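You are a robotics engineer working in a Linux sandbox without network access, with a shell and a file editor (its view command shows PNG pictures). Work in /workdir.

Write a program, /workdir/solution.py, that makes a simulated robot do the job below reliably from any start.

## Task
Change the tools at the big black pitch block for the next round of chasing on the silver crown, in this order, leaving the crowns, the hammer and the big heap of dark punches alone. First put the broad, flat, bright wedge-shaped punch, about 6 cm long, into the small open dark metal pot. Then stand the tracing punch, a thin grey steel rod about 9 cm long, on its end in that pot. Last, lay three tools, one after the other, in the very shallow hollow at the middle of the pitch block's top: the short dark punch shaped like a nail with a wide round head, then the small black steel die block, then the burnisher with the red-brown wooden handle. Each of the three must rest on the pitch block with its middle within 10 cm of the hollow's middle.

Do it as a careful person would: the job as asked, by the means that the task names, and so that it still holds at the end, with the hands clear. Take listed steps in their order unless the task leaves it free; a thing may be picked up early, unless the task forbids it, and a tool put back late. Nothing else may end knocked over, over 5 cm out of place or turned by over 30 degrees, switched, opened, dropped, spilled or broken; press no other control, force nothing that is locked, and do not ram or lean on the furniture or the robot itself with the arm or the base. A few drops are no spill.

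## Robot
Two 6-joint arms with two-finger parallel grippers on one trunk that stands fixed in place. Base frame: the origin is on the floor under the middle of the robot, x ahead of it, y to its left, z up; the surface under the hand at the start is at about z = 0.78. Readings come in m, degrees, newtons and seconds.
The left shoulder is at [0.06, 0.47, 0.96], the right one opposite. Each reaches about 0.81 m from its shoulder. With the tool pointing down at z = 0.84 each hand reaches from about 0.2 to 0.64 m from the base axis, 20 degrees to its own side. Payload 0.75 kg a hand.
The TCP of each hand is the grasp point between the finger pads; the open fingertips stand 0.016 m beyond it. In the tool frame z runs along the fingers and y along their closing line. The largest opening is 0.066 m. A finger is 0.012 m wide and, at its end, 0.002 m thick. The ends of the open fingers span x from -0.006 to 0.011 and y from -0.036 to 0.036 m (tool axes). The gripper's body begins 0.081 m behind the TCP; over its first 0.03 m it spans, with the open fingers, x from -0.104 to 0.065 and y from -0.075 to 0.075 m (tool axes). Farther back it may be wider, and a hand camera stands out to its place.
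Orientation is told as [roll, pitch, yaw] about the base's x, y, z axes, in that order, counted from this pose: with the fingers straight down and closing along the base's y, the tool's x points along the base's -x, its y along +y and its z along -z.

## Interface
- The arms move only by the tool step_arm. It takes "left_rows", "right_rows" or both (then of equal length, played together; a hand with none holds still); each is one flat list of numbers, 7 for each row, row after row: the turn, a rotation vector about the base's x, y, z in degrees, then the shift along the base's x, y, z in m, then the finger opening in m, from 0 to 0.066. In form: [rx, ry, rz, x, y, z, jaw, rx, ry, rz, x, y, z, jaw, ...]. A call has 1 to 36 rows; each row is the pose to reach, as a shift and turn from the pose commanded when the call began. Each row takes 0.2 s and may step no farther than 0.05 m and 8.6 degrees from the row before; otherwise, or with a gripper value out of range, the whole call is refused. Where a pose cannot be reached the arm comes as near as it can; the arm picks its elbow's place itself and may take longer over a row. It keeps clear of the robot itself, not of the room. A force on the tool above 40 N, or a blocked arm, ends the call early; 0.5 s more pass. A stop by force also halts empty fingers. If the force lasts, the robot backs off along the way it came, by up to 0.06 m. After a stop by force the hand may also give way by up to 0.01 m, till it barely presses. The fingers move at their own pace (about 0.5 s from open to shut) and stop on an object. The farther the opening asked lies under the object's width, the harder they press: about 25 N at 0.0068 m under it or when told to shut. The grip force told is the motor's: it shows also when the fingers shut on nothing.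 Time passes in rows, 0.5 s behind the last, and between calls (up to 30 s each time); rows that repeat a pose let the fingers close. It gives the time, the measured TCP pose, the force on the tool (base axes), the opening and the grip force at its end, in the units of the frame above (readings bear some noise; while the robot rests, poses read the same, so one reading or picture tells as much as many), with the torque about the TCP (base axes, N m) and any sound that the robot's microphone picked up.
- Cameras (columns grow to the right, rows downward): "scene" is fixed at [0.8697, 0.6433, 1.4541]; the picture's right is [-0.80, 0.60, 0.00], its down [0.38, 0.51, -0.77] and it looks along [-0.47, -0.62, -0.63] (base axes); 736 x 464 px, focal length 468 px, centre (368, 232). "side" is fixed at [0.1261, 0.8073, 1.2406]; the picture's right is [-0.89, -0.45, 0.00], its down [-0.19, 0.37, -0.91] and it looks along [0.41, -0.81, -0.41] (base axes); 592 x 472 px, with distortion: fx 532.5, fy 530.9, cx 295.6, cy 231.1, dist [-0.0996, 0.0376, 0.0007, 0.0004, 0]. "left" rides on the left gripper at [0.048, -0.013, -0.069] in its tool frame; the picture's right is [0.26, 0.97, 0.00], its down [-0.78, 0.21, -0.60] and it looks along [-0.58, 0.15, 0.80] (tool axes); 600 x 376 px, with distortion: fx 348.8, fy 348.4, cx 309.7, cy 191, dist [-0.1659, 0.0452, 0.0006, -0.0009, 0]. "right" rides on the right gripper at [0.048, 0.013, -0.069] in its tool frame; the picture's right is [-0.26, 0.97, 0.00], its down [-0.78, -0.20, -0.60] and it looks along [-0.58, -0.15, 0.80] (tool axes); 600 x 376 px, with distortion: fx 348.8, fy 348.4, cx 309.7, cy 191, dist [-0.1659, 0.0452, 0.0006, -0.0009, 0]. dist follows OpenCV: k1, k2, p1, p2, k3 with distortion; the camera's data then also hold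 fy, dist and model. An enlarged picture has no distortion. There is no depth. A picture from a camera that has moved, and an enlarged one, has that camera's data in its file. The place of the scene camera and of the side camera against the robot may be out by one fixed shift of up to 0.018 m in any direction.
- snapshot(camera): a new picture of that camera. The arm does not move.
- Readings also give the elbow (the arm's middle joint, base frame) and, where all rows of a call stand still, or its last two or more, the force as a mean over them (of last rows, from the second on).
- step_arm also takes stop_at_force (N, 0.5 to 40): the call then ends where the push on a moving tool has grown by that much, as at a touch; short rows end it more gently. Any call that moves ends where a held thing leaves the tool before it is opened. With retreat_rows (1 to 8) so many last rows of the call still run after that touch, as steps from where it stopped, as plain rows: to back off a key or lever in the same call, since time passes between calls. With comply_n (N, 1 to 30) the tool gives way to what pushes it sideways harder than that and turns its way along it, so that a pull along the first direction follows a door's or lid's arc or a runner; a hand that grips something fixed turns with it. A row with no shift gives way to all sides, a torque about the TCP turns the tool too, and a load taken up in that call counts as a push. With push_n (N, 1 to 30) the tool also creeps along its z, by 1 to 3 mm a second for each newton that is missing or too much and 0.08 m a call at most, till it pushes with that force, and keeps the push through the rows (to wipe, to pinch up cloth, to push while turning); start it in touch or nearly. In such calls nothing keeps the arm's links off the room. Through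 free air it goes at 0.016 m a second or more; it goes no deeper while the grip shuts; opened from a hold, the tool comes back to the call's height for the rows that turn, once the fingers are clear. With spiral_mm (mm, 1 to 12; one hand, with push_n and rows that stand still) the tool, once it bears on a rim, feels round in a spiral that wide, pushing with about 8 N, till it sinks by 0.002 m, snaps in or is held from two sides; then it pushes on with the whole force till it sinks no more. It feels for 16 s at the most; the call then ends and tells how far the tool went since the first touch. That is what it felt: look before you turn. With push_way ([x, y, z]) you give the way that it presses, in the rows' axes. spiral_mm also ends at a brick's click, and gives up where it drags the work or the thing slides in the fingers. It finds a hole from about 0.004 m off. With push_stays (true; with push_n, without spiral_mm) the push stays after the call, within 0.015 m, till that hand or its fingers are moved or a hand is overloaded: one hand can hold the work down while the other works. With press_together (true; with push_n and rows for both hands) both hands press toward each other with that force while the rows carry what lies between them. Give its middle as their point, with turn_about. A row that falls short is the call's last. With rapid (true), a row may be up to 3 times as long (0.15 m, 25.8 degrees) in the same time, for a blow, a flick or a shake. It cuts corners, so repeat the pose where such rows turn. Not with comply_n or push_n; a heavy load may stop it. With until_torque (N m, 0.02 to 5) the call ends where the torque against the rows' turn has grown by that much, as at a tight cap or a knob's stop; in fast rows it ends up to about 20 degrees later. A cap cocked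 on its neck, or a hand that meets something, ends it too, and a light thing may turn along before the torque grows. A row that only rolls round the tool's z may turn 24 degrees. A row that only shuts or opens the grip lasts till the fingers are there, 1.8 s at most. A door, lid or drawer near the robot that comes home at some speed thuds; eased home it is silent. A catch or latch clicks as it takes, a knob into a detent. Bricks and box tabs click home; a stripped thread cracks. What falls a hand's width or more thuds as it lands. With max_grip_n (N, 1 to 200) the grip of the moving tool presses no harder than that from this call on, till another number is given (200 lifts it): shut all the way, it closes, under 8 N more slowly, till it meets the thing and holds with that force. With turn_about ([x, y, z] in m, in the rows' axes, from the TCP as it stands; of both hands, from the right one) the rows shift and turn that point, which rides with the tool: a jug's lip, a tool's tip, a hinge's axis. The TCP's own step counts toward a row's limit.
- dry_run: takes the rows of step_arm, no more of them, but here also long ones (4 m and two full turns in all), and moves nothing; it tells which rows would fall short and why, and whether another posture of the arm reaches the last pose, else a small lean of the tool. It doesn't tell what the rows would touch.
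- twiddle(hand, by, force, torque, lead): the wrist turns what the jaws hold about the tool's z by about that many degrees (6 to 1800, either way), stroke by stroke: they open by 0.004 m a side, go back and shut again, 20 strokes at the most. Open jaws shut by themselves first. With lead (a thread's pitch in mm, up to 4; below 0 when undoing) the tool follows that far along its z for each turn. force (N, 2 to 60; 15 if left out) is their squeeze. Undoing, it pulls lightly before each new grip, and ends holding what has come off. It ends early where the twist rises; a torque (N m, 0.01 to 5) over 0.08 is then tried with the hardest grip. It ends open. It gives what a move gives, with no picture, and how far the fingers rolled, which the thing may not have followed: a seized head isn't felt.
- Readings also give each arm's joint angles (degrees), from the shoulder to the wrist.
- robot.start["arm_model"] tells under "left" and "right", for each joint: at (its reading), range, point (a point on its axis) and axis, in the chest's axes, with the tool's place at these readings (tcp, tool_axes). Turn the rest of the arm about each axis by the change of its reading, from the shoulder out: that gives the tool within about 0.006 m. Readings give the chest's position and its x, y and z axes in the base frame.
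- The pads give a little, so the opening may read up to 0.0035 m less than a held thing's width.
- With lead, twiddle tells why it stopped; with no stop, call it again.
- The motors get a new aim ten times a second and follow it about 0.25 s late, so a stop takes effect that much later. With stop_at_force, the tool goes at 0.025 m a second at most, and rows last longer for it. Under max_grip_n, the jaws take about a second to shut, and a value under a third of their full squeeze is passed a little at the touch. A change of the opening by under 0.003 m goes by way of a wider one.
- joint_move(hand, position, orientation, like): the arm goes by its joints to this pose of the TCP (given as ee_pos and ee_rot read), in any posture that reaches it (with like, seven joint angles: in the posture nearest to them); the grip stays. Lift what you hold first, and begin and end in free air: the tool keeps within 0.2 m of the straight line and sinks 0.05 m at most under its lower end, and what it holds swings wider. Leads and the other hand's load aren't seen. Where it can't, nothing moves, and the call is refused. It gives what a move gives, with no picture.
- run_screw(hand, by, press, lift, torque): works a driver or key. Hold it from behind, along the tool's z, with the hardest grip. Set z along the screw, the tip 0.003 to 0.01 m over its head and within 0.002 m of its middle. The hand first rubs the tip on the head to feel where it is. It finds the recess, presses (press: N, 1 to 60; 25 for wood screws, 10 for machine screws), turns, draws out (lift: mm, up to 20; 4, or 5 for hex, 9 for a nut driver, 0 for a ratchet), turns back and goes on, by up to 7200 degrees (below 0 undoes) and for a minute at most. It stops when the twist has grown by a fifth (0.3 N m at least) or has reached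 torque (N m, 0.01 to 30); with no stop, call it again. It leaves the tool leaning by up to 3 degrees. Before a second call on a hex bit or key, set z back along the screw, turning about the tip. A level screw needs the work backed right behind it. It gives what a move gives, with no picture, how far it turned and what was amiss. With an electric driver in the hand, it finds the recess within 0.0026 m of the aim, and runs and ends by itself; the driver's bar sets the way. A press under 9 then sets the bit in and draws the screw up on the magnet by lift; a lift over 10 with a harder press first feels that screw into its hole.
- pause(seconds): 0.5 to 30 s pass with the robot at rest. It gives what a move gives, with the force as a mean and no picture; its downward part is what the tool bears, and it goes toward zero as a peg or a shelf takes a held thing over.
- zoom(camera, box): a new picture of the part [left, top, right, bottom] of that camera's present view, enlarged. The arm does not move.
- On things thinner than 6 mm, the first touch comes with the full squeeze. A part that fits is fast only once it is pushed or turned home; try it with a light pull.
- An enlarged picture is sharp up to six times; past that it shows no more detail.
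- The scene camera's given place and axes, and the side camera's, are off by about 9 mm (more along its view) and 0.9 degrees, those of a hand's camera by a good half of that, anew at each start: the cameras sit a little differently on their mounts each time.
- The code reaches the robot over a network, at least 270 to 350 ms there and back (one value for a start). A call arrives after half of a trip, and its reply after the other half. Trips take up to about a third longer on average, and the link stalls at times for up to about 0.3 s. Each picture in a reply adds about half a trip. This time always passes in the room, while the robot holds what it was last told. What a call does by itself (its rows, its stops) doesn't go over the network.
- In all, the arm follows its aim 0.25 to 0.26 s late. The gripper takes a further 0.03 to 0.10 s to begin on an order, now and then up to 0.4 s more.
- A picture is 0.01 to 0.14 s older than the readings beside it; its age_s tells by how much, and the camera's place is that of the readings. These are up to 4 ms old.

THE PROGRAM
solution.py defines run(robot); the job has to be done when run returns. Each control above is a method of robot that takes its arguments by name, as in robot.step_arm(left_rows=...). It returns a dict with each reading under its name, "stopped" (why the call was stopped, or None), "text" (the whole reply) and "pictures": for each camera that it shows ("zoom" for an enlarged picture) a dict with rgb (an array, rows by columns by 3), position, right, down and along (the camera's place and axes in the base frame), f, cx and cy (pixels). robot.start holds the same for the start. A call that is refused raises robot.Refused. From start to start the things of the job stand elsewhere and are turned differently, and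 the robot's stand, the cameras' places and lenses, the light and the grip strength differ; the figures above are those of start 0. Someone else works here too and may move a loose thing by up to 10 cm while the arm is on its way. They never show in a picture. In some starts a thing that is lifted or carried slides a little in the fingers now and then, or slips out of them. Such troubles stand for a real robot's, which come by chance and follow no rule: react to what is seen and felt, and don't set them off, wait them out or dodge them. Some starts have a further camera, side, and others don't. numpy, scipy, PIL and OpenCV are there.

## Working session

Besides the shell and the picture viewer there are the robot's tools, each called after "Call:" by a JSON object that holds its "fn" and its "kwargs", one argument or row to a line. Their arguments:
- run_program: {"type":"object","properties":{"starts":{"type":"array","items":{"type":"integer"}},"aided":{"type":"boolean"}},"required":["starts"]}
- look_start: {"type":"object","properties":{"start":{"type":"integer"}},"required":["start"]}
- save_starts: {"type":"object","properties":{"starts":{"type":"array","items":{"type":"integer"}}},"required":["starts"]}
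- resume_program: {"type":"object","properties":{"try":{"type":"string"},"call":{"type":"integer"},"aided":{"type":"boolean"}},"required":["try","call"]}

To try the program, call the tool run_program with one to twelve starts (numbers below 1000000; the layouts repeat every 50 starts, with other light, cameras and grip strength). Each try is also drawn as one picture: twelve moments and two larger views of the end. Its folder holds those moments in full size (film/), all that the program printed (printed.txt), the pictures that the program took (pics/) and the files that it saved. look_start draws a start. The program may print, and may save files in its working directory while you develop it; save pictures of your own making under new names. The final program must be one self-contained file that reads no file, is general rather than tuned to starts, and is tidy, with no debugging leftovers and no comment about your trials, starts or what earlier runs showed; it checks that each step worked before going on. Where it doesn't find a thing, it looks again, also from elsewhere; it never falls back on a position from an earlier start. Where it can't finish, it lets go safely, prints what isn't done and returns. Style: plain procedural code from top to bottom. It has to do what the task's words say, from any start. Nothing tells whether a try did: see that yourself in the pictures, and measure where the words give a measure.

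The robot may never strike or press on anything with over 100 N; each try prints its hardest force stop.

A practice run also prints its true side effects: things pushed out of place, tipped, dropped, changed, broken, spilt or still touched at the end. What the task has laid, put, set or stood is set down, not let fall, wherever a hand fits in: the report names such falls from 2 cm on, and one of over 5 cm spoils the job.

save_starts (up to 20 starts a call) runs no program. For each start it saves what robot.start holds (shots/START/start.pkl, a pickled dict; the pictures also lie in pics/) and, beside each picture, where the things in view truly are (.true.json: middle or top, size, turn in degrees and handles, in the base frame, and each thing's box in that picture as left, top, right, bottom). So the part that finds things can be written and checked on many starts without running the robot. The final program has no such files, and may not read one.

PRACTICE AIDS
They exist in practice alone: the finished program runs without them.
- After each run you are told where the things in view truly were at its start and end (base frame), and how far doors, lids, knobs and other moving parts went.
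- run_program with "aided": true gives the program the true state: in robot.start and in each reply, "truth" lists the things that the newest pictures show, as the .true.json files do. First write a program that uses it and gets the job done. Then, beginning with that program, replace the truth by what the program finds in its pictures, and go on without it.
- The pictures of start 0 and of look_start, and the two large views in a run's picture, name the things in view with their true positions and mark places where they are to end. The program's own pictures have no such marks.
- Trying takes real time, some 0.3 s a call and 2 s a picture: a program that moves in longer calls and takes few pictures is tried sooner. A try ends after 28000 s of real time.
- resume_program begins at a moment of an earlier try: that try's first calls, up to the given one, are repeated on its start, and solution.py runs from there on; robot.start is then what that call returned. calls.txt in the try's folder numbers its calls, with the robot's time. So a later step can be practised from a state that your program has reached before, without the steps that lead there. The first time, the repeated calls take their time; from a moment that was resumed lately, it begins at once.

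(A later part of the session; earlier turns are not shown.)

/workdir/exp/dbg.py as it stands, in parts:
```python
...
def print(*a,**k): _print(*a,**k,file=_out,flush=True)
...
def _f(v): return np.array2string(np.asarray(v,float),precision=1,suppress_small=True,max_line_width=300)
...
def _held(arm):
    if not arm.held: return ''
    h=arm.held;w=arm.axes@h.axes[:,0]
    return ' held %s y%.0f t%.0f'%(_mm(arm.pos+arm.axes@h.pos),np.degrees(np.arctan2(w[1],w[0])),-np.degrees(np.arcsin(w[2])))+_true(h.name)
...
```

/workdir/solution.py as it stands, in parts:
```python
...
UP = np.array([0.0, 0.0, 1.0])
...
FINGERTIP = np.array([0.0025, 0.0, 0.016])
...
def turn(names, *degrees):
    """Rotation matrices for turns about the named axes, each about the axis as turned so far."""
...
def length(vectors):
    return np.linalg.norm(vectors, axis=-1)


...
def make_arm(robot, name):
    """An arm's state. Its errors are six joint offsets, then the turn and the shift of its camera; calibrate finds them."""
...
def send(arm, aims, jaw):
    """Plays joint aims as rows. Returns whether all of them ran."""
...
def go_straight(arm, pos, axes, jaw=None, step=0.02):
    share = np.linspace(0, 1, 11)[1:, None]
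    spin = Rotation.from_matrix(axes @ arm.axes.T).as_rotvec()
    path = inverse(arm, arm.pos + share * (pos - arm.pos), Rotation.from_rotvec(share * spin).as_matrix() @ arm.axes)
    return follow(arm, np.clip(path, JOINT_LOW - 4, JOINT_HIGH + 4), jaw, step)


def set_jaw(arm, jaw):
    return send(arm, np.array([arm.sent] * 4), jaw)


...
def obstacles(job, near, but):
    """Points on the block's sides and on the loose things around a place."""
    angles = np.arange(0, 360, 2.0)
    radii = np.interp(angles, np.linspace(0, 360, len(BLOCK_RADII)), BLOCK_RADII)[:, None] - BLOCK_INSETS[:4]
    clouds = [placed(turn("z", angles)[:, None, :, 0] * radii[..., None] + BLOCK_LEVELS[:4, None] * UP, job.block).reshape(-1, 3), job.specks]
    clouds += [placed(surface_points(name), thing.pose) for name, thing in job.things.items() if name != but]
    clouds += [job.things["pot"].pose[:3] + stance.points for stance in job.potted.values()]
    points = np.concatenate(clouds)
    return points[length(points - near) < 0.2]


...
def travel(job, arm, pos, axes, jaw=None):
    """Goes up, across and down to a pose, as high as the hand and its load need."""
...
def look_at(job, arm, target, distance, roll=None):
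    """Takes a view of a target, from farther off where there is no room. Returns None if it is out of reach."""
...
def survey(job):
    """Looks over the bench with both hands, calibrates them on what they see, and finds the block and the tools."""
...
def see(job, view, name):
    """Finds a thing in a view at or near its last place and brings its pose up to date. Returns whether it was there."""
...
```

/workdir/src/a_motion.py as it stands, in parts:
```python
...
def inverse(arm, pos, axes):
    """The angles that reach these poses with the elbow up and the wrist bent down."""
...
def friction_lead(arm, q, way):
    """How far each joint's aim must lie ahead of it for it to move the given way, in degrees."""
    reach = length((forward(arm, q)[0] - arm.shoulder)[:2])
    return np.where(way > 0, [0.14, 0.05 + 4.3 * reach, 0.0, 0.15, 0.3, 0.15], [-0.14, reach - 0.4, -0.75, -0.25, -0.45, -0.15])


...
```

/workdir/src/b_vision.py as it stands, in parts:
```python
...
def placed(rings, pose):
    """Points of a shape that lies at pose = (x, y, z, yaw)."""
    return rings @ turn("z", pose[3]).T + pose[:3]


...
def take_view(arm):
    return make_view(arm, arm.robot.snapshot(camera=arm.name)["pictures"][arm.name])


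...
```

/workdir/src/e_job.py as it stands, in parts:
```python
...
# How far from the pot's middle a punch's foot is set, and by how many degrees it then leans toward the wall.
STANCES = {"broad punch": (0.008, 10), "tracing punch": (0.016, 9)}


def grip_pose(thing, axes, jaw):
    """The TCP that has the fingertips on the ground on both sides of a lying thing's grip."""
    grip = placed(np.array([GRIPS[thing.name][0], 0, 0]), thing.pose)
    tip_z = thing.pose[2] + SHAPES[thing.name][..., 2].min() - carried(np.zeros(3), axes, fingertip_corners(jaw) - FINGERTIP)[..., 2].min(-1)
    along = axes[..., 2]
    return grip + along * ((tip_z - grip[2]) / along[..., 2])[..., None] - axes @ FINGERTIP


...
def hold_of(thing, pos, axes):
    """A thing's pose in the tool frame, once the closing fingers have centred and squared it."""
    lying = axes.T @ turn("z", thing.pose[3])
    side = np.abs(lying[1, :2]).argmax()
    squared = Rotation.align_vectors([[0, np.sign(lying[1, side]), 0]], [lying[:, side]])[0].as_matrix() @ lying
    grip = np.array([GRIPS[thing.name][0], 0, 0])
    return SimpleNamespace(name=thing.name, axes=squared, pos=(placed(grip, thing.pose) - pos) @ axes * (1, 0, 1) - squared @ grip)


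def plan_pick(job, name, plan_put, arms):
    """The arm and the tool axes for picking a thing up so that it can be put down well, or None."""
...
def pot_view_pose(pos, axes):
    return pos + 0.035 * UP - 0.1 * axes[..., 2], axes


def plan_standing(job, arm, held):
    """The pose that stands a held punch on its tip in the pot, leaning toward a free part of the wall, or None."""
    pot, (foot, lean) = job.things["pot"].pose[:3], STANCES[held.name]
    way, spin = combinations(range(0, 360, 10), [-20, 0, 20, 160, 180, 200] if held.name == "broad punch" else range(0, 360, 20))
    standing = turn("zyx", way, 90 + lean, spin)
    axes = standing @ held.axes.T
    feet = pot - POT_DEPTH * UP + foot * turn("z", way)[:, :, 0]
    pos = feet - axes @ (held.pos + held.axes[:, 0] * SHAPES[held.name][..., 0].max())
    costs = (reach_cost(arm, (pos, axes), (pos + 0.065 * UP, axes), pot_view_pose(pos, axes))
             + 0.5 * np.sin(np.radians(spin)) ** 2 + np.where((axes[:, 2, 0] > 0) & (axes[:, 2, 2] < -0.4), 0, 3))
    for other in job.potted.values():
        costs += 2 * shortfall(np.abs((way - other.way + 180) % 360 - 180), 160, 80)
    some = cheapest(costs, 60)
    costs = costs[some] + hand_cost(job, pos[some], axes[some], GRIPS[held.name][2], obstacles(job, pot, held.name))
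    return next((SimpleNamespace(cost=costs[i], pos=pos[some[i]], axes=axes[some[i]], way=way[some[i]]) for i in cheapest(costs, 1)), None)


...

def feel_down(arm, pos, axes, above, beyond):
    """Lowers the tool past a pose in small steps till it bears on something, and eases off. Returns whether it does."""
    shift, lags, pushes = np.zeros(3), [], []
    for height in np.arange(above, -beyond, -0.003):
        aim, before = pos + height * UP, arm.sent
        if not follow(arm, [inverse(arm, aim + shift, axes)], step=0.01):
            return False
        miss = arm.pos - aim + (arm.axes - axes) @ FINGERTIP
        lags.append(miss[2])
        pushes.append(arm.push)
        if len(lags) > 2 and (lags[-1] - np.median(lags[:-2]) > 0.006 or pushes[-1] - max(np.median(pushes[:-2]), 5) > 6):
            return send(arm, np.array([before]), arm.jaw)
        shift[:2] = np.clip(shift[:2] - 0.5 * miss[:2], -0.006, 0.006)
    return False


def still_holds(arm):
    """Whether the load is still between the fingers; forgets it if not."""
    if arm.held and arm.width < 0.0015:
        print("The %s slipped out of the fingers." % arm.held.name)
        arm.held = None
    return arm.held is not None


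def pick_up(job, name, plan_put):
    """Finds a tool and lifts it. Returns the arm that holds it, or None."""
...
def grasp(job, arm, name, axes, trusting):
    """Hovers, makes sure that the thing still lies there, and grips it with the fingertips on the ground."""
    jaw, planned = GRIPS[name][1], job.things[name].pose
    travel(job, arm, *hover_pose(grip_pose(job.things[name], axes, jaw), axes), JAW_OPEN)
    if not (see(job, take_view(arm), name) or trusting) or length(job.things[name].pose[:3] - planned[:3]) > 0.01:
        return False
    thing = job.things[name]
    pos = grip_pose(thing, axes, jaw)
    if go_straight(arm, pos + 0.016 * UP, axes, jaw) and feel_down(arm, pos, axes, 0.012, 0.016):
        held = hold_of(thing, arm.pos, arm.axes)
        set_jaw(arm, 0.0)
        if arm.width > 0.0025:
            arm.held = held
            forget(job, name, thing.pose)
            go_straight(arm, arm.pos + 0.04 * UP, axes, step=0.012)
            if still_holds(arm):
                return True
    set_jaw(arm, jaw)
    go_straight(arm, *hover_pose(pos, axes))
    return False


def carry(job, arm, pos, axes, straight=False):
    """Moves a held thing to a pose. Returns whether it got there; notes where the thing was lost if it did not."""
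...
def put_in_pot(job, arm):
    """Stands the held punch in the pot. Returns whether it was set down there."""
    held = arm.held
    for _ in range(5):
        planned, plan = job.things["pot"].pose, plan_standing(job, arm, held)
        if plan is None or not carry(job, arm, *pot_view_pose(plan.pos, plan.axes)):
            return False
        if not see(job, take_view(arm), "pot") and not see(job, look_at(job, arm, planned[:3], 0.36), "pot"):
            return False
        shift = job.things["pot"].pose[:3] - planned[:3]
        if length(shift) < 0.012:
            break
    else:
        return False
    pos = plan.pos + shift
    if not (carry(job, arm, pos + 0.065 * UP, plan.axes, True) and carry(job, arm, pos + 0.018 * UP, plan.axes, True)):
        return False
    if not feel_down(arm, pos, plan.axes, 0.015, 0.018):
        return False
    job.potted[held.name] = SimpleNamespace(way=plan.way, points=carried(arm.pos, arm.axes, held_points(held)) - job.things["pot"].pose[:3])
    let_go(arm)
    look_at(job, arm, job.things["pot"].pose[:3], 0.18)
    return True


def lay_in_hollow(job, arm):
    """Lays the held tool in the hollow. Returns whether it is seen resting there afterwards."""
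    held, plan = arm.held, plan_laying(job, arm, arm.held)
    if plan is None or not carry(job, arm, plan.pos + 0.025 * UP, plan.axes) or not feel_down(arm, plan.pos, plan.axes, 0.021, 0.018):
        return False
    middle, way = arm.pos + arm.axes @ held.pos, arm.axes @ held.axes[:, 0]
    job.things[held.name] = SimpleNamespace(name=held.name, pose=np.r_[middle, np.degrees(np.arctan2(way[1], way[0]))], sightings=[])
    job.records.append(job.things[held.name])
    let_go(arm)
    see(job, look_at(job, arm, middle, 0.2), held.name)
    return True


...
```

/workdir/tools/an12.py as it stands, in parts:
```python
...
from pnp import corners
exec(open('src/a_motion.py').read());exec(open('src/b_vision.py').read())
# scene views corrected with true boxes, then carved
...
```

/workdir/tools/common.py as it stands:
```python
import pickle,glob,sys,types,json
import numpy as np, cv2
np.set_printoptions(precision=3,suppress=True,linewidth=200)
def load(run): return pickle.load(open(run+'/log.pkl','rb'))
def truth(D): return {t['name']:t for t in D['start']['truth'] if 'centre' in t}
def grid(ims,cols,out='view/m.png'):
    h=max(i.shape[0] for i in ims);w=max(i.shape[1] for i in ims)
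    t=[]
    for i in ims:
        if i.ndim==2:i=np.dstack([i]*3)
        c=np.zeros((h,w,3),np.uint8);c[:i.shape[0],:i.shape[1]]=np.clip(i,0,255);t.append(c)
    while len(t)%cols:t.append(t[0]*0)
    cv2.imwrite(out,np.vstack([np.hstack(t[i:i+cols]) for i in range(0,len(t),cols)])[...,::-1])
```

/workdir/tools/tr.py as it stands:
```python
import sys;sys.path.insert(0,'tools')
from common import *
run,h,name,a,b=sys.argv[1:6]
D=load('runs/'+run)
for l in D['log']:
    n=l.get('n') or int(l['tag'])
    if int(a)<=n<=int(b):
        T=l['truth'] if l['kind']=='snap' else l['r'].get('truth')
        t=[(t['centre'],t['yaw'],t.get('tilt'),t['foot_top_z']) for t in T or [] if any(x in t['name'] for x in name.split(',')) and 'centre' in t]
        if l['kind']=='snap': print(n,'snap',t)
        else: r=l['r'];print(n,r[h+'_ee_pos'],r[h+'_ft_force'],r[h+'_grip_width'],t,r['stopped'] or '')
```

```bash
cd /workdir && for s in 2 5 7 9; do echo == $s;  awk '/put_in_pot/{c++} c==1' runs/013_start$s/trace.txt | grep -E 'feel_down|grasp' | cut -c1-220; n=$(awk '/put_in_pot/{c++} c==1' runs/013_start$s/trace.txt | grep let_go | cut -c2-4); python tools/tr.py 013_start$s left tracing $((n-6)) $((n)); done
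```

```text
== 2
# 84 t  193  feel_down -> True aim [440.4 -53.8 867.8] miss [ 1.4 -2.2  2.1] tilt 42 head -90 y.z 0.00 x.z -0.67 (cpu 0.0)
# 86 t  197 grasp -> True tracing punch w 7.8 held [439.6 -91.1 892.3] y-90 t0 | true [439. -91. 892.] y-92 t3 #86 (cpu 0.7)
# 99 t  221  feel_down -> True aim [719.7 339.  855.1] miss [ 0.6 -0.5 -1. ] tilt 57 head -40 y.z -0.00 x.z 0.84 held [736.2 325.  822.6] y-41 t81 | true [736. 325. 823.] y-39 t102 #99 (cpu 0.0)
95 [0.721, 0.3431, 0.8556] [-2.6, 0.9, 4.7] 0.0078 [([0.735, 0.328, 0.824], -36.0, 101, [0.783, 0.864])] 
96 [0.721, 0.3401, 0.8556] [-8.8, 1.5, 5.4] 0.0078 [([0.735, 0.325, 0.823], -36.0, 101, [0.783, 0.864])] 
97 [0.722, 0.3401, 0.8549] [8.1, 2.2, 6.3] 0.0078 [([0.736, 0.324, 0.823], -37.0, 101, [0.783, 0.863])] 
98 [0.7216, 0.3406, 0.8548] [0.1, -0.8, 7.2] 0.0078 [([0.736, 0.325, 0.823], -38.0, 102, [0.783, 0.863])] 
99 [0.7216, 0.341, 0.8545] [-1.6, 1.2, 6.7] 0.0078 [([0.736, 0.325, 0.823], -39.0, 102, [0.783, 0.863])] 
100 [0.7219, 0.3412, 0.8549] [-9.6, -0.7, 1.3] 0.0278 [([0.749, 0.311, 0.812], -67.0, 136, [0.781, 0.844])] 
101 [0.6898, 0.3675, 0.8936] [20.7, 0.0, -6.9] 0.0278 [([0.749, 0.311, 0.812], -67.0, 136, [0.781, 0.844])] 
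== 5
# 84 t  198  feel_down -> True aim [390.1  -7.7 868.6] miss [1.2 0.  2.6] tilt 36 head -90 y.z 0.00 x.z -0.59 (cpu 0.0)
# 86 t  202 grasp -> True tracing punch w 9.7 held [389.3 -42.5 891. ] y-91 t1 | true [387. -41. 891.] y-93 t4 #86 (cpu 0.7)
#103 t  233  feel_down -> False aim [567.2 453.1 860.7] miss [  0.   -0.6 -14.4] tilt 45 head 90 y.z -0.00 x.z 0.70 held [567.3 463.2 809.2] y-91 t81 | true [570. 455. 817.] y6 t90 #103 (cpu 0.0)
== 7
# 85 t  192  feel_down -> True aim [438.2  45.4 867. ] miss [ 3.4 -1.2  1.9] tilt 42 head -89 y.z 0.00 x.z -0.67 (cpu 0.0)
# 87 t  196 grasp -> True tracing punch w 9.2 held [440.2  11.1 889.1] y-90 t1 | true [439.  11. 889.] y-95 t3 #87 (cpu 0.7)
#100 t  221  feel_down -> True aim [721.6 418.1 856.3] miss [1.1 0.5 0.1] tilt 57 head -30 y.z 0.00 x.z 0.83 held [740.7 408.3 823.9] y-30 t81 | true [744. 411. 823.] y-10 t104 #100 (cpu 0.0)
96 [0.7216, 0.4177, 0.8559] [-14.7, 0.2, 6.1] 0.0092 [([0.742, 0.411, 0.823], -7.0, 101, [0.783, 0.864])] 
97 [0.7219, 0.4175, 0.8556] [-17.6, -1.6, 6.4] 0.0092 [([0.743, 0.411, 0.823], -6.0, 101, [0.783, 0.864])] 
98 [0.7224, 0.4177, 0.8551] [6.8, 1.9, 4.8] 0.0092 [([0.744, 0.411, 0.823], -7.0, 102, [0.783, 0.864])] 
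99 [0.7222, 0.4177, 0.8547] [-1.6, -0.6, 5.3] 0.0092 [([0.744, 0.411, 0.823], -8.0, 103, [0.783, 0.863])] 
100 [0.7223, 0.4182, 0.8544] [-7.0, 0.6, 8.0] 0.0092 [([0.744, 0.411, 0.823], -10.0, 104, [0.783, 0.863])] 
101 [0.7225, 0.4183, 0.8548] [-6.8, -1.6, 0.5] 0.0284 [([0.756, 0.395, 0.812], -44.0, 136, [0.781, 0.844])] 
102 [0.6884, 0.4381, 0.8936] [20.5, 0.4, -8.4] 0.0284 [([0.756, 0.395, 0.812], -44.0, 136, [0.781, 0.844])] 
== 9
# 86 t  198  feel_down -> True aim [485.5 -53.9 870.4] miss [-0.7 -0.6 -0.2] tilt 42 head -90 y.z 0.00 x.z -0.67 (cpu 0.0)
# 88 t  202 grasp -> True tracing punch w 9.6 held [484.5 -89.3 894.2] y-90 t1 | true [488. -90. 891.] y-89 t3 #88 (cpu 0.6)
#101 t  227  feel_down -> True aim [697.5 401.6 857.4] miss [2.6 1.3 0.3] tilt 57 head -30 y.z 0.00 x.z 0.84 held [716.7 393.6 824.3] y-28 t80 | true [722. 392. 823.] y-31 t102 #101 (cpu 0.0)
97 [0.6971, 0.4025, 0.8567] [-1.4, 1.3, 4.2] 0.0096 [([0.717, 0.391, 0.823], -32.0, 100, [0.783, 0.864])] 
98 [0.6973, 0.4027, 0.8563] [-15.4, -0.7, 7.1] 0.0096 [([0.718, 0.391, 0.823], -32.0, 101, [0.783, 0.864])] 
99 [0.6993, 0.4037, 0.856] [-13.3, -0.8, 7.4] 0.0096 [([0.72, 0.392, 0.823], -32.0, 101, [0.783, 0.863])] 
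100 [0.7007, 0.4039, 0.8556] [5.7, 2.0, 7.7] 0.0096 [([0.722, 0.392, 0.823], -30.0, 102, [0.783, 0.863])] 
101 [0.7007, 0.4042, 0.8556] [-11.3, -0.8, 7.1] 0.0096 [([0.722, 0.392, 0.823], -31.0, 102, [0.783, 0.863])] 
102 [0.7001, 0.4042, 0.8527] [-7.0, -0.3, 5.6] 0.0285 [([0.736, 0.382, 0.812], -42.0, 136, [0.781, 0.844])] 
103 [0.6638, 0.4249, 0.8915] [13.6, 0.3, -8.4] 0.0285 [([0.736, 0.382, 0.812], -42.0, 136, [0.781, 0.844])] 
```

```bash
cd /workdir && python - <<'EOF'
s=open('src/b_vision.py').read()
s=s.replace('''    """Points of a shape that lies at pose = (x, y, z, yaw)."""
    return rings @ turn("z", pose[3]).T + pose[:3]''','''    """Points of a shape at pose = (x, y, z, yaw); the pose of a leaning punch also tells how steeply its tip points down."""
    return rings @ turn("zy", *pose[3:]).T + pose[:3]''')
open('src/b_vision.py','w').write(s)
s=open('src/e_job.py').read()
s=s.replace('''    along = axes[..., 2]
    return grip + along * ((tip_z - grip[2]) / along[..., 2])[..., None] - axes @ FINGERTIP''','''    depth = 0.005 if leans(thing) else ((tip_z - grip[2]) / axes[..., 2, 2])[..., None]
    return grip + axes[..., 2] * depth - axes @ FINGERTIP''')
s=s.replace('''def grip_pose(''','''def leans(thing):
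    return len(thing.pose) > 4


def grip_pose(''')
s=s.replace('lying = axes.T @ turn("z", thing.pose[3])','lying = axes.T @ turn("zy", *thing.pose[3:])')
s=s.replace('''    clouds += [job.things["pot"].pose[:3] + stance.points for stance in job.potted.values()]''','''    clouds += [job.things["pot"].pose[:3] + stance.points for stance in job.potted.values()]''')
open('src/e_job.py','w').write(s)
EOF
cat > exp/e5.py <<'EOF'

def _rod():
    t=_S.truth['tracing punch'];h=t['foot_top_z'][1]-t['foot_top_z'][0]
    p=t['tilt'] if t['tilt']<=90 else 180-t['tilt']
    if h<0.079: p=np.degrees(np.arcsin(min(h/0.0808,1)))-7
    return np.r_[t['centre'],t['yaw'],p]
def _rel():
    t=_S.truth['tracing punch'];p=np.array(_S.truth['punch pot']['centre']);c=np.array(t['centre']);d=(c-p)[:2]*1000
    return 'r%.0f a%.0f z%.0f y%.0f t%.0f'%(length(d),np.degrees(np.arctan2(d[1],d[0])),c[2]*1000,t['yaw'],t['tilt'])
def run(robot):
    job = SimpleNamespace(arms=[make_arm(robot, "left"), make_arm(robot, "right")], block=None, things={}, records=[], potted={},
                          lost_at={}, specks=np.zeros((0, 3)))
    survey(job)
    arm=pick_up(job,'broad punch',plan_standing);put_in_pot(job,arm)
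    arm=pick_up(job,'tracing punch',plan_standing);name='tracing punch'
    plan=plan_standing(job,arm,arm.held);carry(job,arm,*pot_view_pose(plan.pos,plan.axes));see(job,take_view(arm),'pot')
    pot0=np.array(_S.truth['punch pot']['centre']);bias=job.things['pot'].pose[:3]-pot0;bias[2]=0;potp=job.things['pot'].pose.copy()
    for k in range(24):
        foot,lean,mode=VAR[k%len(VAR)]
        STANCES[name]=(foot,lean)
        job.things['pot'].pose[:2]=potp[:2]+(np.array(_S.truth['punch pot']['centre'])-pot0)[:2]
        plan=plan_standing(job,arm,arm.held)
        if plan is None: print('no plan');break
        carry(job,arm,plan.pos+0.065*UP,plan.axes,k==0);carry(job,arm,plan.pos+0.018*UP,plan.axes,True)
        ok=feel_down(arm,plan.pos,plan.axes,0.015,0.018)
        if mode=='relax':
            send(arm,np.array([arm.told+[0,1.2,-0.35,0,0,0]]*2),0.0)
        before=_rel();z=arm.pos.copy()
        if mode=='soft':
            robot.step_arm(left_rows=[0.0]*7*4,max_grip_n=1)
        if mode in('cage','soft'):
            set_jaw(arm,arm.width+0.005);before+=' | caged '+_rel()
            if mode=='soft': robot.step_arm(left_rows=[0,0,0,0,0,0,arm.jaw],max_grip_n=200)
        set_jaw(arm,0.028)
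        s='TRIAL %2d %s %s tilt %.0f: %s => %s hand %s'%(k,VAR[k%len(VAR)],ok,np.degrees(np.arccos(-plan.axes[2,2])),before,_rel(),_f((arm.pos-z)*1000))
        arm.held=None
        go_straight(arm, arm.pos + 0.012 * UP - 0.05 * arm.axes[:, 2], arm.axes, step=0.012)
        print(s,'=>',_rel(),'broad',_S.truth['broad punch']['centre'],_S.truth['broad punch']['tilt'],'pot',_S.truth['punch pot']['centre'][:2])
        if _rod()[4]<60 or k<2:
            for d in range(2): look_at(job,arm,job.things['pot'].pose[:3],0.18,(-60,90)[d])
        for tries in range(3):
            th=job.things[name]=SimpleNamespace(name=name,pose=_rod()+np.r_[bias,0,0],sightings=[])
            p=plan_pick(job,name,plan_standing,[arm])
            if p is None: print('no pick plan',th.pose);return
            pos=grip_pose(th,p.axes,0.026)
            travel(job,arm,pos-0.05*p.axes[:,2]+0.005*UP,p.axes,0.026);go_straight(arm,pos,p.axes,step=0.01)
            held=hold_of(th,arm.pos,arm.axes);set_jaw(arm,0.0)
            if arm.width>0.003: break
            set_jaw(arm,0.026);go_straight(arm,pos-0.05*p.axes[:,2]+0.005*UP,p.axes)
        arm.held=held;job.things.pop(name)
        go_straight(arm,arm.pos+0.06*UP+(0.02 if th.pose[4]<60 else 0)*-turn('z',th.pose[3])[:,0],arm.axes,step=0.012)
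        print('   regrasp w %.1f'%(arm.width*1000),_held(arm))
        if arm.width<0.003: return
VAR=[(0.016,9,''),(0.016,9,'relax'),(0.016,9,'cage'),(0.016,9,'soft'),(0.019,6,''),(0.019,6,'relax')]
EOF
cat src/*.py exp/e5.py exp/dbg.py > solution.py
```

```text
(no output)
```

Call:
{"fn": "run_program", "kwargs": {
  "starts": [2,9],
  "aided": true
}}

```text
start 2: the program ran to its end; ended at 387 s after 168 calls; force stops 0; side effects: none; picture: runs/014_start2/film.png
truly, at the start (base frame, m): broad punch middle [0.48, 0.03, 0.854], turned -90.0 degrees; punch pot middle [0.752, 0.311, 0.807], turned 152.0 degrees; tracing punch middle [0.44, -0.09, 0.854], turned -90.0 degrees; punch pot top [0.752, 0.311, 0.784], turned 152.0 degrees; doming punch middle [0.428, 0.357, 0.785], turned -106.0 degrees; pitch block hollow top [0.555, -0.028, 0.842], turned 90.0 degrees; steel die block middle [0.353, 0.272, 0.788], turned 26.0 degrees; burnisher middle [0.488, -0.557, 0.788], turned -123.0 degrees; pitch block middle [0.518, -0.027, 0.819], turned 90.0 degrees; silver offcut middle [0.544, 0.005, 0.843], turned 90.0 degrees; scale tare button middle [0.594, 0.485, 0.799], slid to -0.0 (shut 0.0, open 0.002); far left upper drawer middle [0.477, 0.345, 0.637], slid to 0.0 (shut 0.0, open 0.34)
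truly, at the end (base frame, m): broad punch middle [0.77, 0.313, 0.814], turned -174.0 degrees; punch pot middle [0.751, 0.312, 0.807], turned 153.0 degrees; tracing punch middle [0.737, 0.309, 0.818], turned 11.0 degrees; punch pot top [0.751, 0.312, 0.784], turned 153.0 degrees; doming punch middle [0.428, 0.357, 0.785], turned -106.0 degrees; pitch block hollow top [0.555, -0.028, 0.842], turned 90.0 degrees; steel die block middle [0.353, 0.272, 0.788], turned 26.0 degrees; burnisher middle [0.488, -0.557, 0.788], turned -123.0 degrees; finished hollow crown middle [0.88, 0.31, 0.841], turned -90.0 degrees; felt buff middle [0.86, 0.425, 0.797], turned -20.0 degrees; scale tare button middle [0.594, 0.485, 0.799], slid to -0.0 (shut 0.0, open 0.002); scale middle [0.68, 0.54, 0.789], turned -90.0 degrees; polish tin lid middle [0.9, 0.54, 0.808], turned -90.0 degrees; silver crown middle [0.93, 0.11, 0.853], turned -90.0 degrees; polish tin middle [0.9, 0.54, 0.795], turned -90.0 degrees; silver offering plate middle [0.93, 0.11, 0.788], turned -90.0 degrees
truly, parts that move: scale tare button slides from 0 (shut) to 2 (open) mm: -0 at the start, -0 to -0 on the way, -0 at the end; far left upper drawer slides from 0 (shut) to 340 (open) mm: 0 at the start, 0 to 0 on the way, 0 at the end; middle left upper drawer slides from 0 (shut) to 340 (open) mm: 0 at the start, 0 to 0 on the way, 0 at the end; middle left lower drawer slides from 0 (shut) to 340 (open) mm: 0 at the start, 0 to 0 on the way, 0 at the end

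start 9: the program ran to its end; ended at 250 s after 107 calls; force stops 0; side effects: none; picture: runs/014_start9/film.png
truly, at the start (base frame, m): broad punch middle [0.53, 0.03, 0.854], turned -90.0 degrees; punch pot middle [0.737, 0.381, 0.807], turned 176.0 degrees; tracing punch middle [0.49, -0.09, 0.854], turned -90.0 degrees; punch pot top [0.737, 0.381, 0.784], turned 176.0 degrees; doming punch middle [0.567, 0.323, 0.785], turned 107.0 degrees; pitch block hollow top [0.605, -0.028, 0.842], turned 90.0 degrees; steel die block middle [0.434, 0.338, 0.788], turned -99.0 degrees; burnisher middle [0.538, -0.394, 0.788], turned -171.0 degrees; pitch block middle [0.568, -0.027, 0.819], turned 90.0 degrees
truly, at the end (base frame, m): broad punch middle [0.756, 0.375, 0.814], turned 163.0 degrees; punch pot middle [0.737, 0.381, 0.807], turned 176.0 degrees; tracing punch middle [0.726, 0.389, 0.817], turned -46.0 degrees; punch pot top [0.737, 0.381, 0.784], turned 176.0 degrees; doming punch middle [0.567, 0.323, 0.785], turned 107.0 degrees; pitch block hollow top [0.605, -0.028, 0.842], turned 90.0 degrees; steel die block middle [0.434, 0.338, 0.788], turned -99.0 degrees; burnisher middle [0.538, -0.394, 0.788], turned -171.0 degrees; scale tare button middle [0.644, 0.485, 0.799], slid to -0.0 (shut 0.0, open 0.002); scale middle [0.73, 0.54, 0.789], turned -90.0 degrees; finished hollow crown middle [0.93, 0.31, 0.841], turned -90.0 degrees; felt buff middle [0.91, 0.425, 0.797], turned -20.0 degrees; silver crown middle [0.98, 0.11, 0.853], turned -90.0 degrees; silver offering plate middle [0.98, 0.11, 0.788], turned -90.0 degrees; scrap tin lid middle [1.08, 0.43, 0.838], turned -90.0 degrees; scrap tin middle [1.08, 0.43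, 0.81], turned -90.0 degrees
truly, parts that move: scale tare button slides from 0 (shut) to 2 (open) mm: -0 at the start, -0 to -0 on the way, -0 at the end; middle left upper drawer slides from 0 (shut) to 340 (open) mm: 0 at the start, 0 to 0 on the way, 0 at the end; far left upper drawer slides from 0 (shut) to 340 (open) mm: 0 at the start, 0 to 0 on the way, 0 at the end
```

```bash
cd /workdir && for s in 2 9; do grep -E 'TRIAL|regrasp|no p|Error' runs/014_start$s/trace.txt | cut -c1-250; done
```

```text
TRIAL  0 (0.016, 9, '') True tilt 56: r21 a127 z823 y-25 t103 => r23 a131 z823 y-25 t106 hand [ 0.3 -0.1  0.3] => r23 a131 z823 y-25 t106 broad [0.769, 0.312, 0.813] 69 pot [0.752, 0.311]
   regrasp w 7.3  held [736.2 328.9 881.1] y-24 t74 | true [738. 329. 881.] y-24 t105 #111
TRIAL  1 (0.016, 9, 'relax') True tilt 35: r20 a150 z827 y-29 t99 => r22 a150 z823 y-29 t106 hand [-0.3 -0.5  0.2] => r22 a150 z823 y-29 t106 broad [0.769, 0.312, 0.813] 69 pot [0.752, 0.311]
   regrasp w 6.5  held [732.9 322.6 881.7] y-28 t71 | true [733. 323. 881.] y-28 t106 #132
TRIAL  2 (0.016, 9, 'cage') True tilt 32: r21 a145 z832 y-31 t96 | caged r24 a147 z824 y-34 t100 => r24 a147 z824 y-34 t100 hand [-0.6 -0.2  1. ] => r24 a147 z824 y-34 t100 broad [0.769, 0.312, 0.813] 69 pot [0.752, 0.311]
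   regrasp w 6.7  held [730.7 324.2 880.8] y-32 t81 | true [730. 325. 880.] y-34 t99 #146
TRIAL  3 (0.016, 9, 'soft') True tilt 35: r22 a-167 z824 y9 t99 | caged r14 a-168 z818 y11 t124 => r14 a-168 z818 y11 t124 hand [-0.7 -0.1 -3.9] => r14 a-168 z818 y11 t124 broad [0.77, 0.313, 0.814] 73 pot [0.751, 0.312]
#168 t  386 plan_pick -> None ERR AttributeError("'NoneType' object has no attribute 'arm'") (cpu 0.0)
no pick plan [ 0.73701383  0.30852089  0.818      11.         54.48748553]
TRIAL  0 (0.016, 9, '') True tilt 56: r21 a135 z823 y-41 t106 => r14 a144 z817 y-46 t124 hand [-2.  -0.8 -6.3] => r14 a144 z817 y-46 t124 broad [0.756, 0.375, 0.814] 72 pot [0.737, 0.381]
#107 t  249 plan_pick -> None ERR AttributeError("'NoneType' object has no attribute 'arm'") (cpu 0.0)
no pick plan [  0.72297263   0.38849968   0.817      -46.          54.48748553]
```

```bash
cd /workdir && grep -E 'feel_down|carry' runs/014_start2/trace.txt | tail -9 | cut -c1-220;  python tools/tr.py 014_start2 left tracing 112 122; python tools/tr.py 014_start2 left tracing 133 141; python -c "import mujoco" 
```

```text
#112 t  259 carry -> True aim [719.9 329.1 920.9] miss [ 0.6  1.1 -2.7] w 7.3 held [733.4 322.9 885.8] y-29 t81 | true [735. 322. 885.] y-30 t99 #112 (cpu 0.0)
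#113 t  261 carry -> True aim [719.9 329.1 873.9] miss [ 0.2  0.4 -2.6] w 7.3 held [733.  322.1 838.9] y-29 t81 | true [735. 322. 838.] y-30 t99 #113 (cpu 0.0)
#120 t  270 feel_down -> True aim [719.9 329.1 855.9] miss [ 0.2 -0.1  4.2] tilt 35 head -30 y.z 0.00 x.z 0.57 held [733.1 321.5 827.8] y-30 t81 | true [735. 321. 827.] y-30 t99 #120 (cpu 0.0)
#133 t  308 carry -> True aim [721.8 328.  921.2] miss [ 1.  -1.5  6.2] w 6.5 held [734.  319.9 894.8] y-30 t80 | true [734. 321. 894.] y-32 t97 #133 (cpu 0.0)
#134 t  310 carry -> True aim [721.8 328.  874.2] miss [-0.2 -0.7 -2.4] w 6.5 held [732.6 320.9 839.1] y-30 t81 | true [732. 322. 839.] y-32 t96 #134 (cpu 0.0)
#139 t  316 feel_down -> True aim [721.8 328.  856.2] miss [2.2 0.2 8.6] tilt 32 head -30 y.z 0.00 x.z 0.53 held [735.1 321.8 832.1] y-30 t81 | true [735. 323. 832.] y-31 t96 #139 (cpu 0.0)
#148 t  344 carry -> True aim [716.1 305.4 920.5] miss [-0.3 -1.2 -7.1] w 6.7 held [728.6 306.4 881.3] y11 t81 | true [728. 306. 880.] y8 t99 #148 (cpu 0.0)
#149 t  346 carry -> True aim [716.1 305.4 873.5] miss [-0.1 -2.9 -2.6] w 6.7 held [728.9 304.5 838.8] y8 t81 | true [728. 305. 838.] y5 t99 #149 (cpu 0.0)
#158 t  359 feel_down -> True aim [716.1 305.4 855.5] miss [ 1.5 -0.7  0.8] tilt 35 head 10 y.z -0.00 x.z 0.58 held [730.6 307.1 824.4] y11 t81 | true [730. 307. 824.] y9 t99 #158 (cpu 0.0)
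112 [0.7214, 0.332, 0.9181] [7.7, -1.4, 6.3] 0.0073 [([0.735, 0.322, 0.885], -30.0, 99, [0.845, 0.926])] 
113 [0.721, 0.3315, 0.8712] [6.3, -1.1, 5.9] 0.0073 [([0.735, 0.322, 0.838], -30.0, 99, [0.798, 0.878])] 
114 [0.7195, 0.3312, 0.8674] [-19.4, 2.0, 0.9] 0.0073 [([0.733, 0.322, 0.835], -32.0, 98, [0.794, 0.875])] 
115 [0.7221, 0.3306, 0.8647] [-25.1, 3.3, 2.0] 0.0073 [([0.735, 0.321, 0.832], -32.0, 99, [0.792, 0.872])] 
116 [0.7222, 0.331, 0.8636] [27.0, -3.3, -5.5] 0.0073 [([0.736, 0.321, 0.831], -30.0, 99, [0.79, 0.871])] 
117 [0.7212, 0.3313, 0.8612] [31.8, -4.3, -3.5] 0.0073 [([0.735, 0.322, 0.829], -30.0, 99, [0.788, 0.869])] 
118 [0.7211, 0.3312, 0.8595] [30.4, -3.9, -2.8] 0.0073 [([0.735, 0.321, 0.827], -30.0, 99, [0.787, 0.867])] 
119 [0.7211, 0.3311, 0.8596] [8.3, 0.5, -4.7] 0.0073 [([0.735, 0.321, 0.827], -30.0, 99, [0.787, 0.867])] 
120 [0.7211, 0.331, 0.86] [26.9, -2.8, -3.4] 0.0073 [([0.735, 0.321, 0.827], -30.0, 99, [0.787, 0.868])] 
121 [0.7212, 0.3312, 0.86] [-14.9, 2.5, -0.6] 0.0073 [([0.735, 0.321, 0.827], -29.0, 99, [0.787, 0.868])] 
122 [0.7209, 0.3307, 0.8602] [4.4, -0.9, 1.7] 0.028 [([0.733, 0.322, 0.823], -29.0, 106, [0.783, 0.862])] 
133 [0.7235, 0.3281, 0.9273] [30.7, -4.4, 2.3] 0.0065 [([0.734, 0.321, 0.894], -32.0, 97, [0.854, 0.935])] 
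134 [0.7224, 0.3291, 0.8717] [6.6, -0.4, 5.2] 0.0065 [([0.732, 0.322, 0.839], -32.0, 96, [0.798, 0.879])] 
135 [0.7219, 0.3291, 0.8687] [-17.8, 2.5, 2.1] 0.0065 [([0.732, 0.322, 0.836], -32.0, 96, [0.795, 0.876])] 
136 [0.7207, 0.3293, 0.8632] [-31.9, 3.6, -0.9] 0.0065 [([0.73, 0.322, 0.83], -37.0, 95, [0.79, 0.87])] 
137 [0.7232, 0.3295, 0.8647] [-6.4, -0.2, 3.8] 0.0065 [([0.733, 0.322, 0.832], -33.0, 96, [0.791, 0.872])] 
138 [0.7247, 0.33, 0.865] [3.0, -1.3, 3.8] 0.0065 [([0.735, 0.323, 0.832], -31.0, 96, [0.792, 0.872])] 
139 [0.7248, 0.3301, 0.8647] [-6.0, 0.9, 2.6] 0.0065 [([0.735, 0.323, 0.832], -31.0, 96, [0.791, 0.872])] 
140 [0.7246, 0.3298, 0.8649] [6.6, -0.9, 1.2] 0.012 [([0.732, 0.324, 0.824], -34.0, 100, [0.783, 0.864])] 
141 [0.7242, 0.3299, 0.8657] [-21.7, 3.7, -2.2] 0.0281 [([0.732, 0.324, 0.824], -34.0, 100, [0.783, 0.864])] 
```

```bash
cd /workdir && python - <<'EOF'
s=open('src/e_job.py').read()
a=s.index('def feel_down');b=s.index('def still_holds')
s=s[:a]+'''def feel_down(arm, pos, axes, above, beyond):
    """Lowers the tool past a pose in small steps till it bears on something, and eases off. Returns whether it does.

    No joint turns back on the way, so that friction stays the same and a growing lag or force means a touch.
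    """
    step = inverse(arm, pos - FEEL_STEP * UP, axes) - inverse(arm, pos, axes)
    go_straight(arm, pos + above * UP, axes, step=0.012)
    lags, pushes = [], []
    for height in np.arange(above, -beyond, -FEEL_STEP)[1:]:
        aim = arm.sent + step
        aim[0] += np.clip(0.5 * (inverse(arm, pos + height * UP, axes)[0] - arm.q[0]), -0.1, 0.1)
        if not send(arm, aim[None], arm.jaw):
            return arm.pos[2] < pos[2] + above - FEEL_STEP
        lags.append(arm.pos[2] - pos[2] - height)
        pushes.append(arm.push)
        if len(lags) > 2 and (lags[-1] - np.median(lags[:-2]) > 0.0055 or pushes[-1] - max(np.median(pushes[:-2]), 5) > 6):
            relax(arm)
            return True
    return False


'''+s[b:]
s=s.replace("STANCES = ","FEEL_STEP = 0.0025\nSTANCES = ")
s=s.replace("if go_straight(arm, pos + 0.016 * UP, axes, jaw) and feel_down(arm, pos, axes, 0.012, 0.016):","if go_straight(arm, pos + 0.032 * UP, axes, jaw) and feel_down(arm, pos, axes, 0.014, 0.018):")
s=s.replace("if not (carry(job, arm, pos + 0.065 * UP, plan.axes, True) and carry(job, arm, pos + 0.018 * UP, plan.axes, True)):","if not carry(job, arm, pos + 0.065 * UP, plan.axes, True):")
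s=s.replace("plan.pos + 0.025 * UP, plan.axes) or not feel_down(arm, plan.pos, plan.axes, 0.021, 0.018)","plan.pos + 0.05 * UP, plan.axes) or not feel_down(arm, plan.pos, plan.axes, 0.028, 0.018)")
open('src/e_job.py','w').write(s)
s=open('src/a_motion.py').read()
s+='''

def relax(arm):
    """Aims every joint at the middle of its friction, so that the hand stays where it is when its load changes."""
    send(arm, (arm.told + (friction_lead(arm, arm.q, np.ones(6)) + friction_lead(arm, arm.q, -np.ones(6))) / 2)[None], arm.jaw)
'''
open('src/a_motion.py','w').write(s)
s=open('exp/e5.py').read()
s=s.replace(";carry(job,arm,plan.pos+0.018*UP,plan.axes,True)","")
s=s.replace("VAR=[(0.016,9,''),(0.016,9,'relax'),(0.016,9,'cage'),(0.016,9,'soft'),(0.019,6,''),(0.019,6,'relax')]","VAR=[(0.017,4,''),(0.019,4,''),(0.016,6,''),(0.016,9,''),(0.014,3,'')]")
s=s.replace("range(24)","range(15)")
s=s.replace("p=plan_pick(job,name,plan_standing,[arm])","pp=job.things['pot'].pose;job.things['pot'].pose=pp-[0,0,0.012*(th.pose[4]<60),0];p=plan_pick(job,name,lambda *a:SimpleNamespace(cost=0),[arm]) if th.pose[4]<60 else SimpleNamespace(axes=turn('zy',*th.pose[3:])@turn('x',180*flip)@held0.axes.T);job.things['pot'].pose=pp")
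s=s.replace("        arm.held=None\n","        held0=arm.held;flip=(arm.axes@held0.axes)[:,1]@turn('z',_rod()[3])[:,1]<0;arm.held=None\n")
open('exp/e5.py','w').write(s)
EOF
cat src/*.py exp/e5.py exp/dbg.py > solution.py
```

```text
(no output)
```

Call:
{"fn": "run_program", "kwargs": {
  "starts": [2,9],
  "aided": true
}}

```text
start 2: the program ran to its end; ended at 247 s after 114 calls; force stops 0; side effects: none; picture: runs/015_start2/film.png
truly, at the start (base frame, m): broad punch middle [0.48, 0.03, 0.854], turned -90.0 degrees; punch pot middle [0.752, 0.311, 0.807], turned 152.0 degrees; tracing punch middle [0.44, -0.09, 0.854], turned -90.0 degrees; punch pot top [0.752, 0.311, 0.784], turned 152.0 degrees; doming punch middle [0.428, 0.357, 0.785], turned -106.0 degrees; pitch block hollow top [0.555, -0.028, 0.842], turned 90.0 degrees; steel die block middle [0.353, 0.272, 0.788], turned 26.0 degrees; burnisher middle [0.488, -0.557, 0.788], turned -123.0 degrees; pitch block middle [0.518, -0.027, 0.819], turned 90.0 degrees; silver offcut middle [0.544, 0.005, 0.843], turned 90.0 degrees; scale tare button middle [0.594, 0.485, 0.799], slid to -0.0 (shut 0.0, open 0.002); far left upper drawer middle [0.477, 0.345, 0.637], slid to 0.0 (shut 0.0, open 0.34)
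truly, at the end (base frame, m): broad punch middle [0.776, 0.298, 0.812], turned -174.0 degrees; punch pot middle [0.761, 0.296, 0.807], turned 149.0 degrees; tracing punch middle [0.761, 0.296, 0.812], turned -71.0 degrees; punch pot top [0.761, 0.296, 0.784], turned 149.0 degrees; doming punch middle [0.428, 0.357, 0.785], turned -106.0 degrees; pitch block hollow top [0.555, -0.028, 0.842], turned 90.0 degrees; steel die block middle [0.353, 0.272, 0.788], turned 26.0 degrees; burnisher middle [0.488, -0.557, 0.788], turned -123.0 degrees; finished hollow crown middle [0.88, 0.31, 0.841], turned -90.0 degrees; felt buff middle [0.86, 0.425, 0.797], turned -20.0 degrees; scale tare button middle [0.594, 0.485, 0.799], slid to -0.0 (shut 0.0, open 0.002); scale middle [0.68, 0.54, 0.789], turned -90.0 degrees; polish tin lid middle [0.9, 0.54, 0.808], turned -90.0 degrees; polish tin middle [0.9, 0.54, 0.795], turned -90.0 degrees; scrap tin lid middle [1.03, 0.43, 0.838], turned -90.0 degrees; far left upper drawer middle [0.477, 0.345, 0.637], slid to 0.0 (shut 0.0, open 0.34)
truly, parts that move: scale tare button slides from 0 (shut) to 2 (open) mm: -0 at the start, -0 to -0 on the way, -0 at the end; far left upper drawer slides from 0 (shut) to 340 (open) mm: 0 at the start, 0 to 0 on the way, 0 at the end; middle left upper drawer slides from 0 (shut) to 340 (open) mm: 0 at the start, 0 to 0 on the way, 0 at the end; middle left lower drawer slides from 0 (shut) to 340 (open) mm: 0 at the start, 0 to 0 on the way, 0 at the end

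start 9: the program ran to its end; ended at 266 s after 117 calls; force stops 0; side effects: tracer is still touched; picture: runs/015_start9/film.png
truly, at the start (base frame, m): broad punch middle [0.53, 0.03, 0.854], turned -90.0 degrees; punch pot middle [0.737, 0.381, 0.807], turned 176.0 degrees; tracing punch middle [0.49, -0.09, 0.854], turned -90.0 degrees; punch pot top [0.737, 0.381, 0.784], turned 176.0 degrees; doming punch middle [0.567, 0.323, 0.785], turned 107.0 degrees; pitch block hollow top [0.605, -0.028, 0.842], turned 90.0 degrees; steel die block middle [0.434, 0.338, 0.788], turned -99.0 degrees; burnisher middle [0.538, -0.394, 0.788], turned -171.0 degrees; pitch block middle [0.568, -0.027, 0.819], turned 90.0 degrees
truly, at the end (base frame, m): broad punch middle [0.757, 0.384, 0.814], turned -174.0 degrees; punch pot middle [0.738, 0.382, 0.807], turned 173.0 degrees; tracing punch middle [0.706, 0.372, 0.875], turned 17.0 degrees; punch pot top [0.738, 0.382, 0.784], turned 173.0 degrees; doming punch middle [0.567, 0.323, 0.785], turned 107.0 degrees; pitch block hollow top [0.605, -0.028, 0.842], turned 90.0 degrees; steel die block middle [0.434, 0.338, 0.788], turned -99.0 degrees; burnisher middle [0.538, -0.394, 0.788], turned -171.0 degrees; scale tare button middle [0.644, 0.485, 0.799], slid to -0.0 (shut 0.0, open 0.002); scale middle [0.73, 0.54, 0.789], turned -90.0 degrees; felt buff middle [0.91, 0.425, 0.797], turned -20.0 degrees; finished hollow crown middle [0.93, 0.31, 0.841], turned -90.0 degrees; silver crown middle [0.98, 0.11, 0.853], turned -90.0 degrees; scrap tin lid middle [1.08, 0.43, 0.838], turned -90.0 degrees; silver offering plate middle [0.98, 0.11, 0.788], turned -90.0 degrees; scrap tin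 middle [1.08, 0.43, 0.81], turned -90.0 degrees
truly, parts that move: scale tare button slides from 0 (shut) to 2 (open) mm: -0 at the start, -0 to -0 on the way, -0 at the end; middle left upper drawer slides from 0 (shut) to 340 (open) mm: 0 at the start, 0 to 0 on the way, 0 at the end; far left upper drawer slides from 0 (shut) to 340 (open) mm: 0 at the start, 0 to 0 on the way, 0 at the end
```

```bash
cd /workdir && for s in 2 9; do grep -E 'TRIAL|no p|Error|STOP' runs/015_start$s/trace.txt | cut -c1-250; done
```

```text
TRIAL  0 (0.017, 4, '') True tilt 51: r18 a158 z824 y-26 t96 => r6 a-149 z813 y-54 t135 hand [ 0.4 -0.   0.4] => r6 a-149 z813 y-54 t135 broad [0.769, 0.311, 0.813] 68 pot [0.752, 0.311]
#114 t  246 plan_pick -> None ERR AttributeError("'NoneType' object has no attribute 'arm'") (cpu 0.0)
no pick plan [  0.7611446    0.29599421   0.812      -71.          44.23338768]
TRIAL  0 (0.017, 4, '') True tilt 51: r16 a-176 z824 y15 t96 => r15 a-164 z818 y16 t123 hand [0.7 0.4 1. ] => r15 a-164 z818 y16 t123 broad [0.756, 0.384, 0.814] 72 pot [0.737, 0.381]
no plan
```

```bash
cd /workdir && python - <<'EOF'
s=open('src/e_job.py').read()
s=s.replace('if held.name == "broad punch" else range(0, 360, 20))','if held.name == "broad punch" else [90, 270])')
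s=s.replace("+ 0.5 * np.sin(np.radians(spin)) ** 2 +","+ 0.5 * np.sin(np.radians(2 * spin)) ** 2 +")
open('src/e_job.py','w').write(s)
s=open('exp/e5.py').read()
a=s.index("    for k in range(15)")
s=s[:a]+'''    for k in range(12):
        foot,lean,mode=VAR[k%len(VAR)]
        STANCES[name]=(foot,lean)
        job.things['pot'].pose[:2]=potp[:2]+(np.array(_S.truth['punch pot']['centre'])-pot0)[:2]
        plan=plan_standing(job,arm,arm.held)
        if plan is None: print('no plan');break
        carry(job,arm,plan.pos+(0.065 if k==0 else 0.035)*UP,plan.axes,True)
        ok=feel_down(arm,plan.pos,plan.axes,0.015,0.018)
        before=_rel();z=arm.pos.copy();zax=arm.axes.copy()
        if k==0: take_view(arm)
        for j in np.arange(arm.width+0.0035,0.034,0.0035): send(arm,arm.sent[None],j)
        s='TRIAL %2d %s %s way %d tilt %.0f: %s => %s hand %s'%(k,VAR[k%len(VAR)],ok,plan.way,np.degrees(np.arccos(-plan.axes[2,2])),before,_rel(),_f((arm.pos-z)*1000))
        if k==0: take_view(arm)
        go_straight(arm, arm.pos + 0.012 * UP - 0.05 * arm.axes[:, 2], arm.axes, step=0.012)
        print(s,'=>',_rel(),'broad',_S.truth['broad punch']['centre'],_S.truth['broad punch']['tilt'],'pot',_S.truth['punch pot']['centre'][:2])
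        if k==0: take_view(arm)
        if _S.truth['tracing punch']['centre'][2]<0.8205: return
        go_straight(arm,z,zax,step=0.01);set_jaw(arm,0.0)
        go_straight(arm,arm.pos+0.035*UP,arm.axes,step=0.012)
        print('   regrasp w %.1f'%(arm.width*1000),_held(arm))
        if arm.width<0.003: return
VAR=[(0.013,7,''),(0.011,7,''),(0.015,7,'')]
'''
s=s.replace("plan=plan_standing(job,arm,arm.held);carry(job,arm,*pot_view","STANCES[name]=(0.013,7);plan=plan_standing(job,arm,arm.held);carry(job,arm,*pot_view")
open('exp/e5.py','w').write(s)
EOF
cat src/*.py exp/e5.py exp/dbg.py > solution.py
```

```text
(no output)
```

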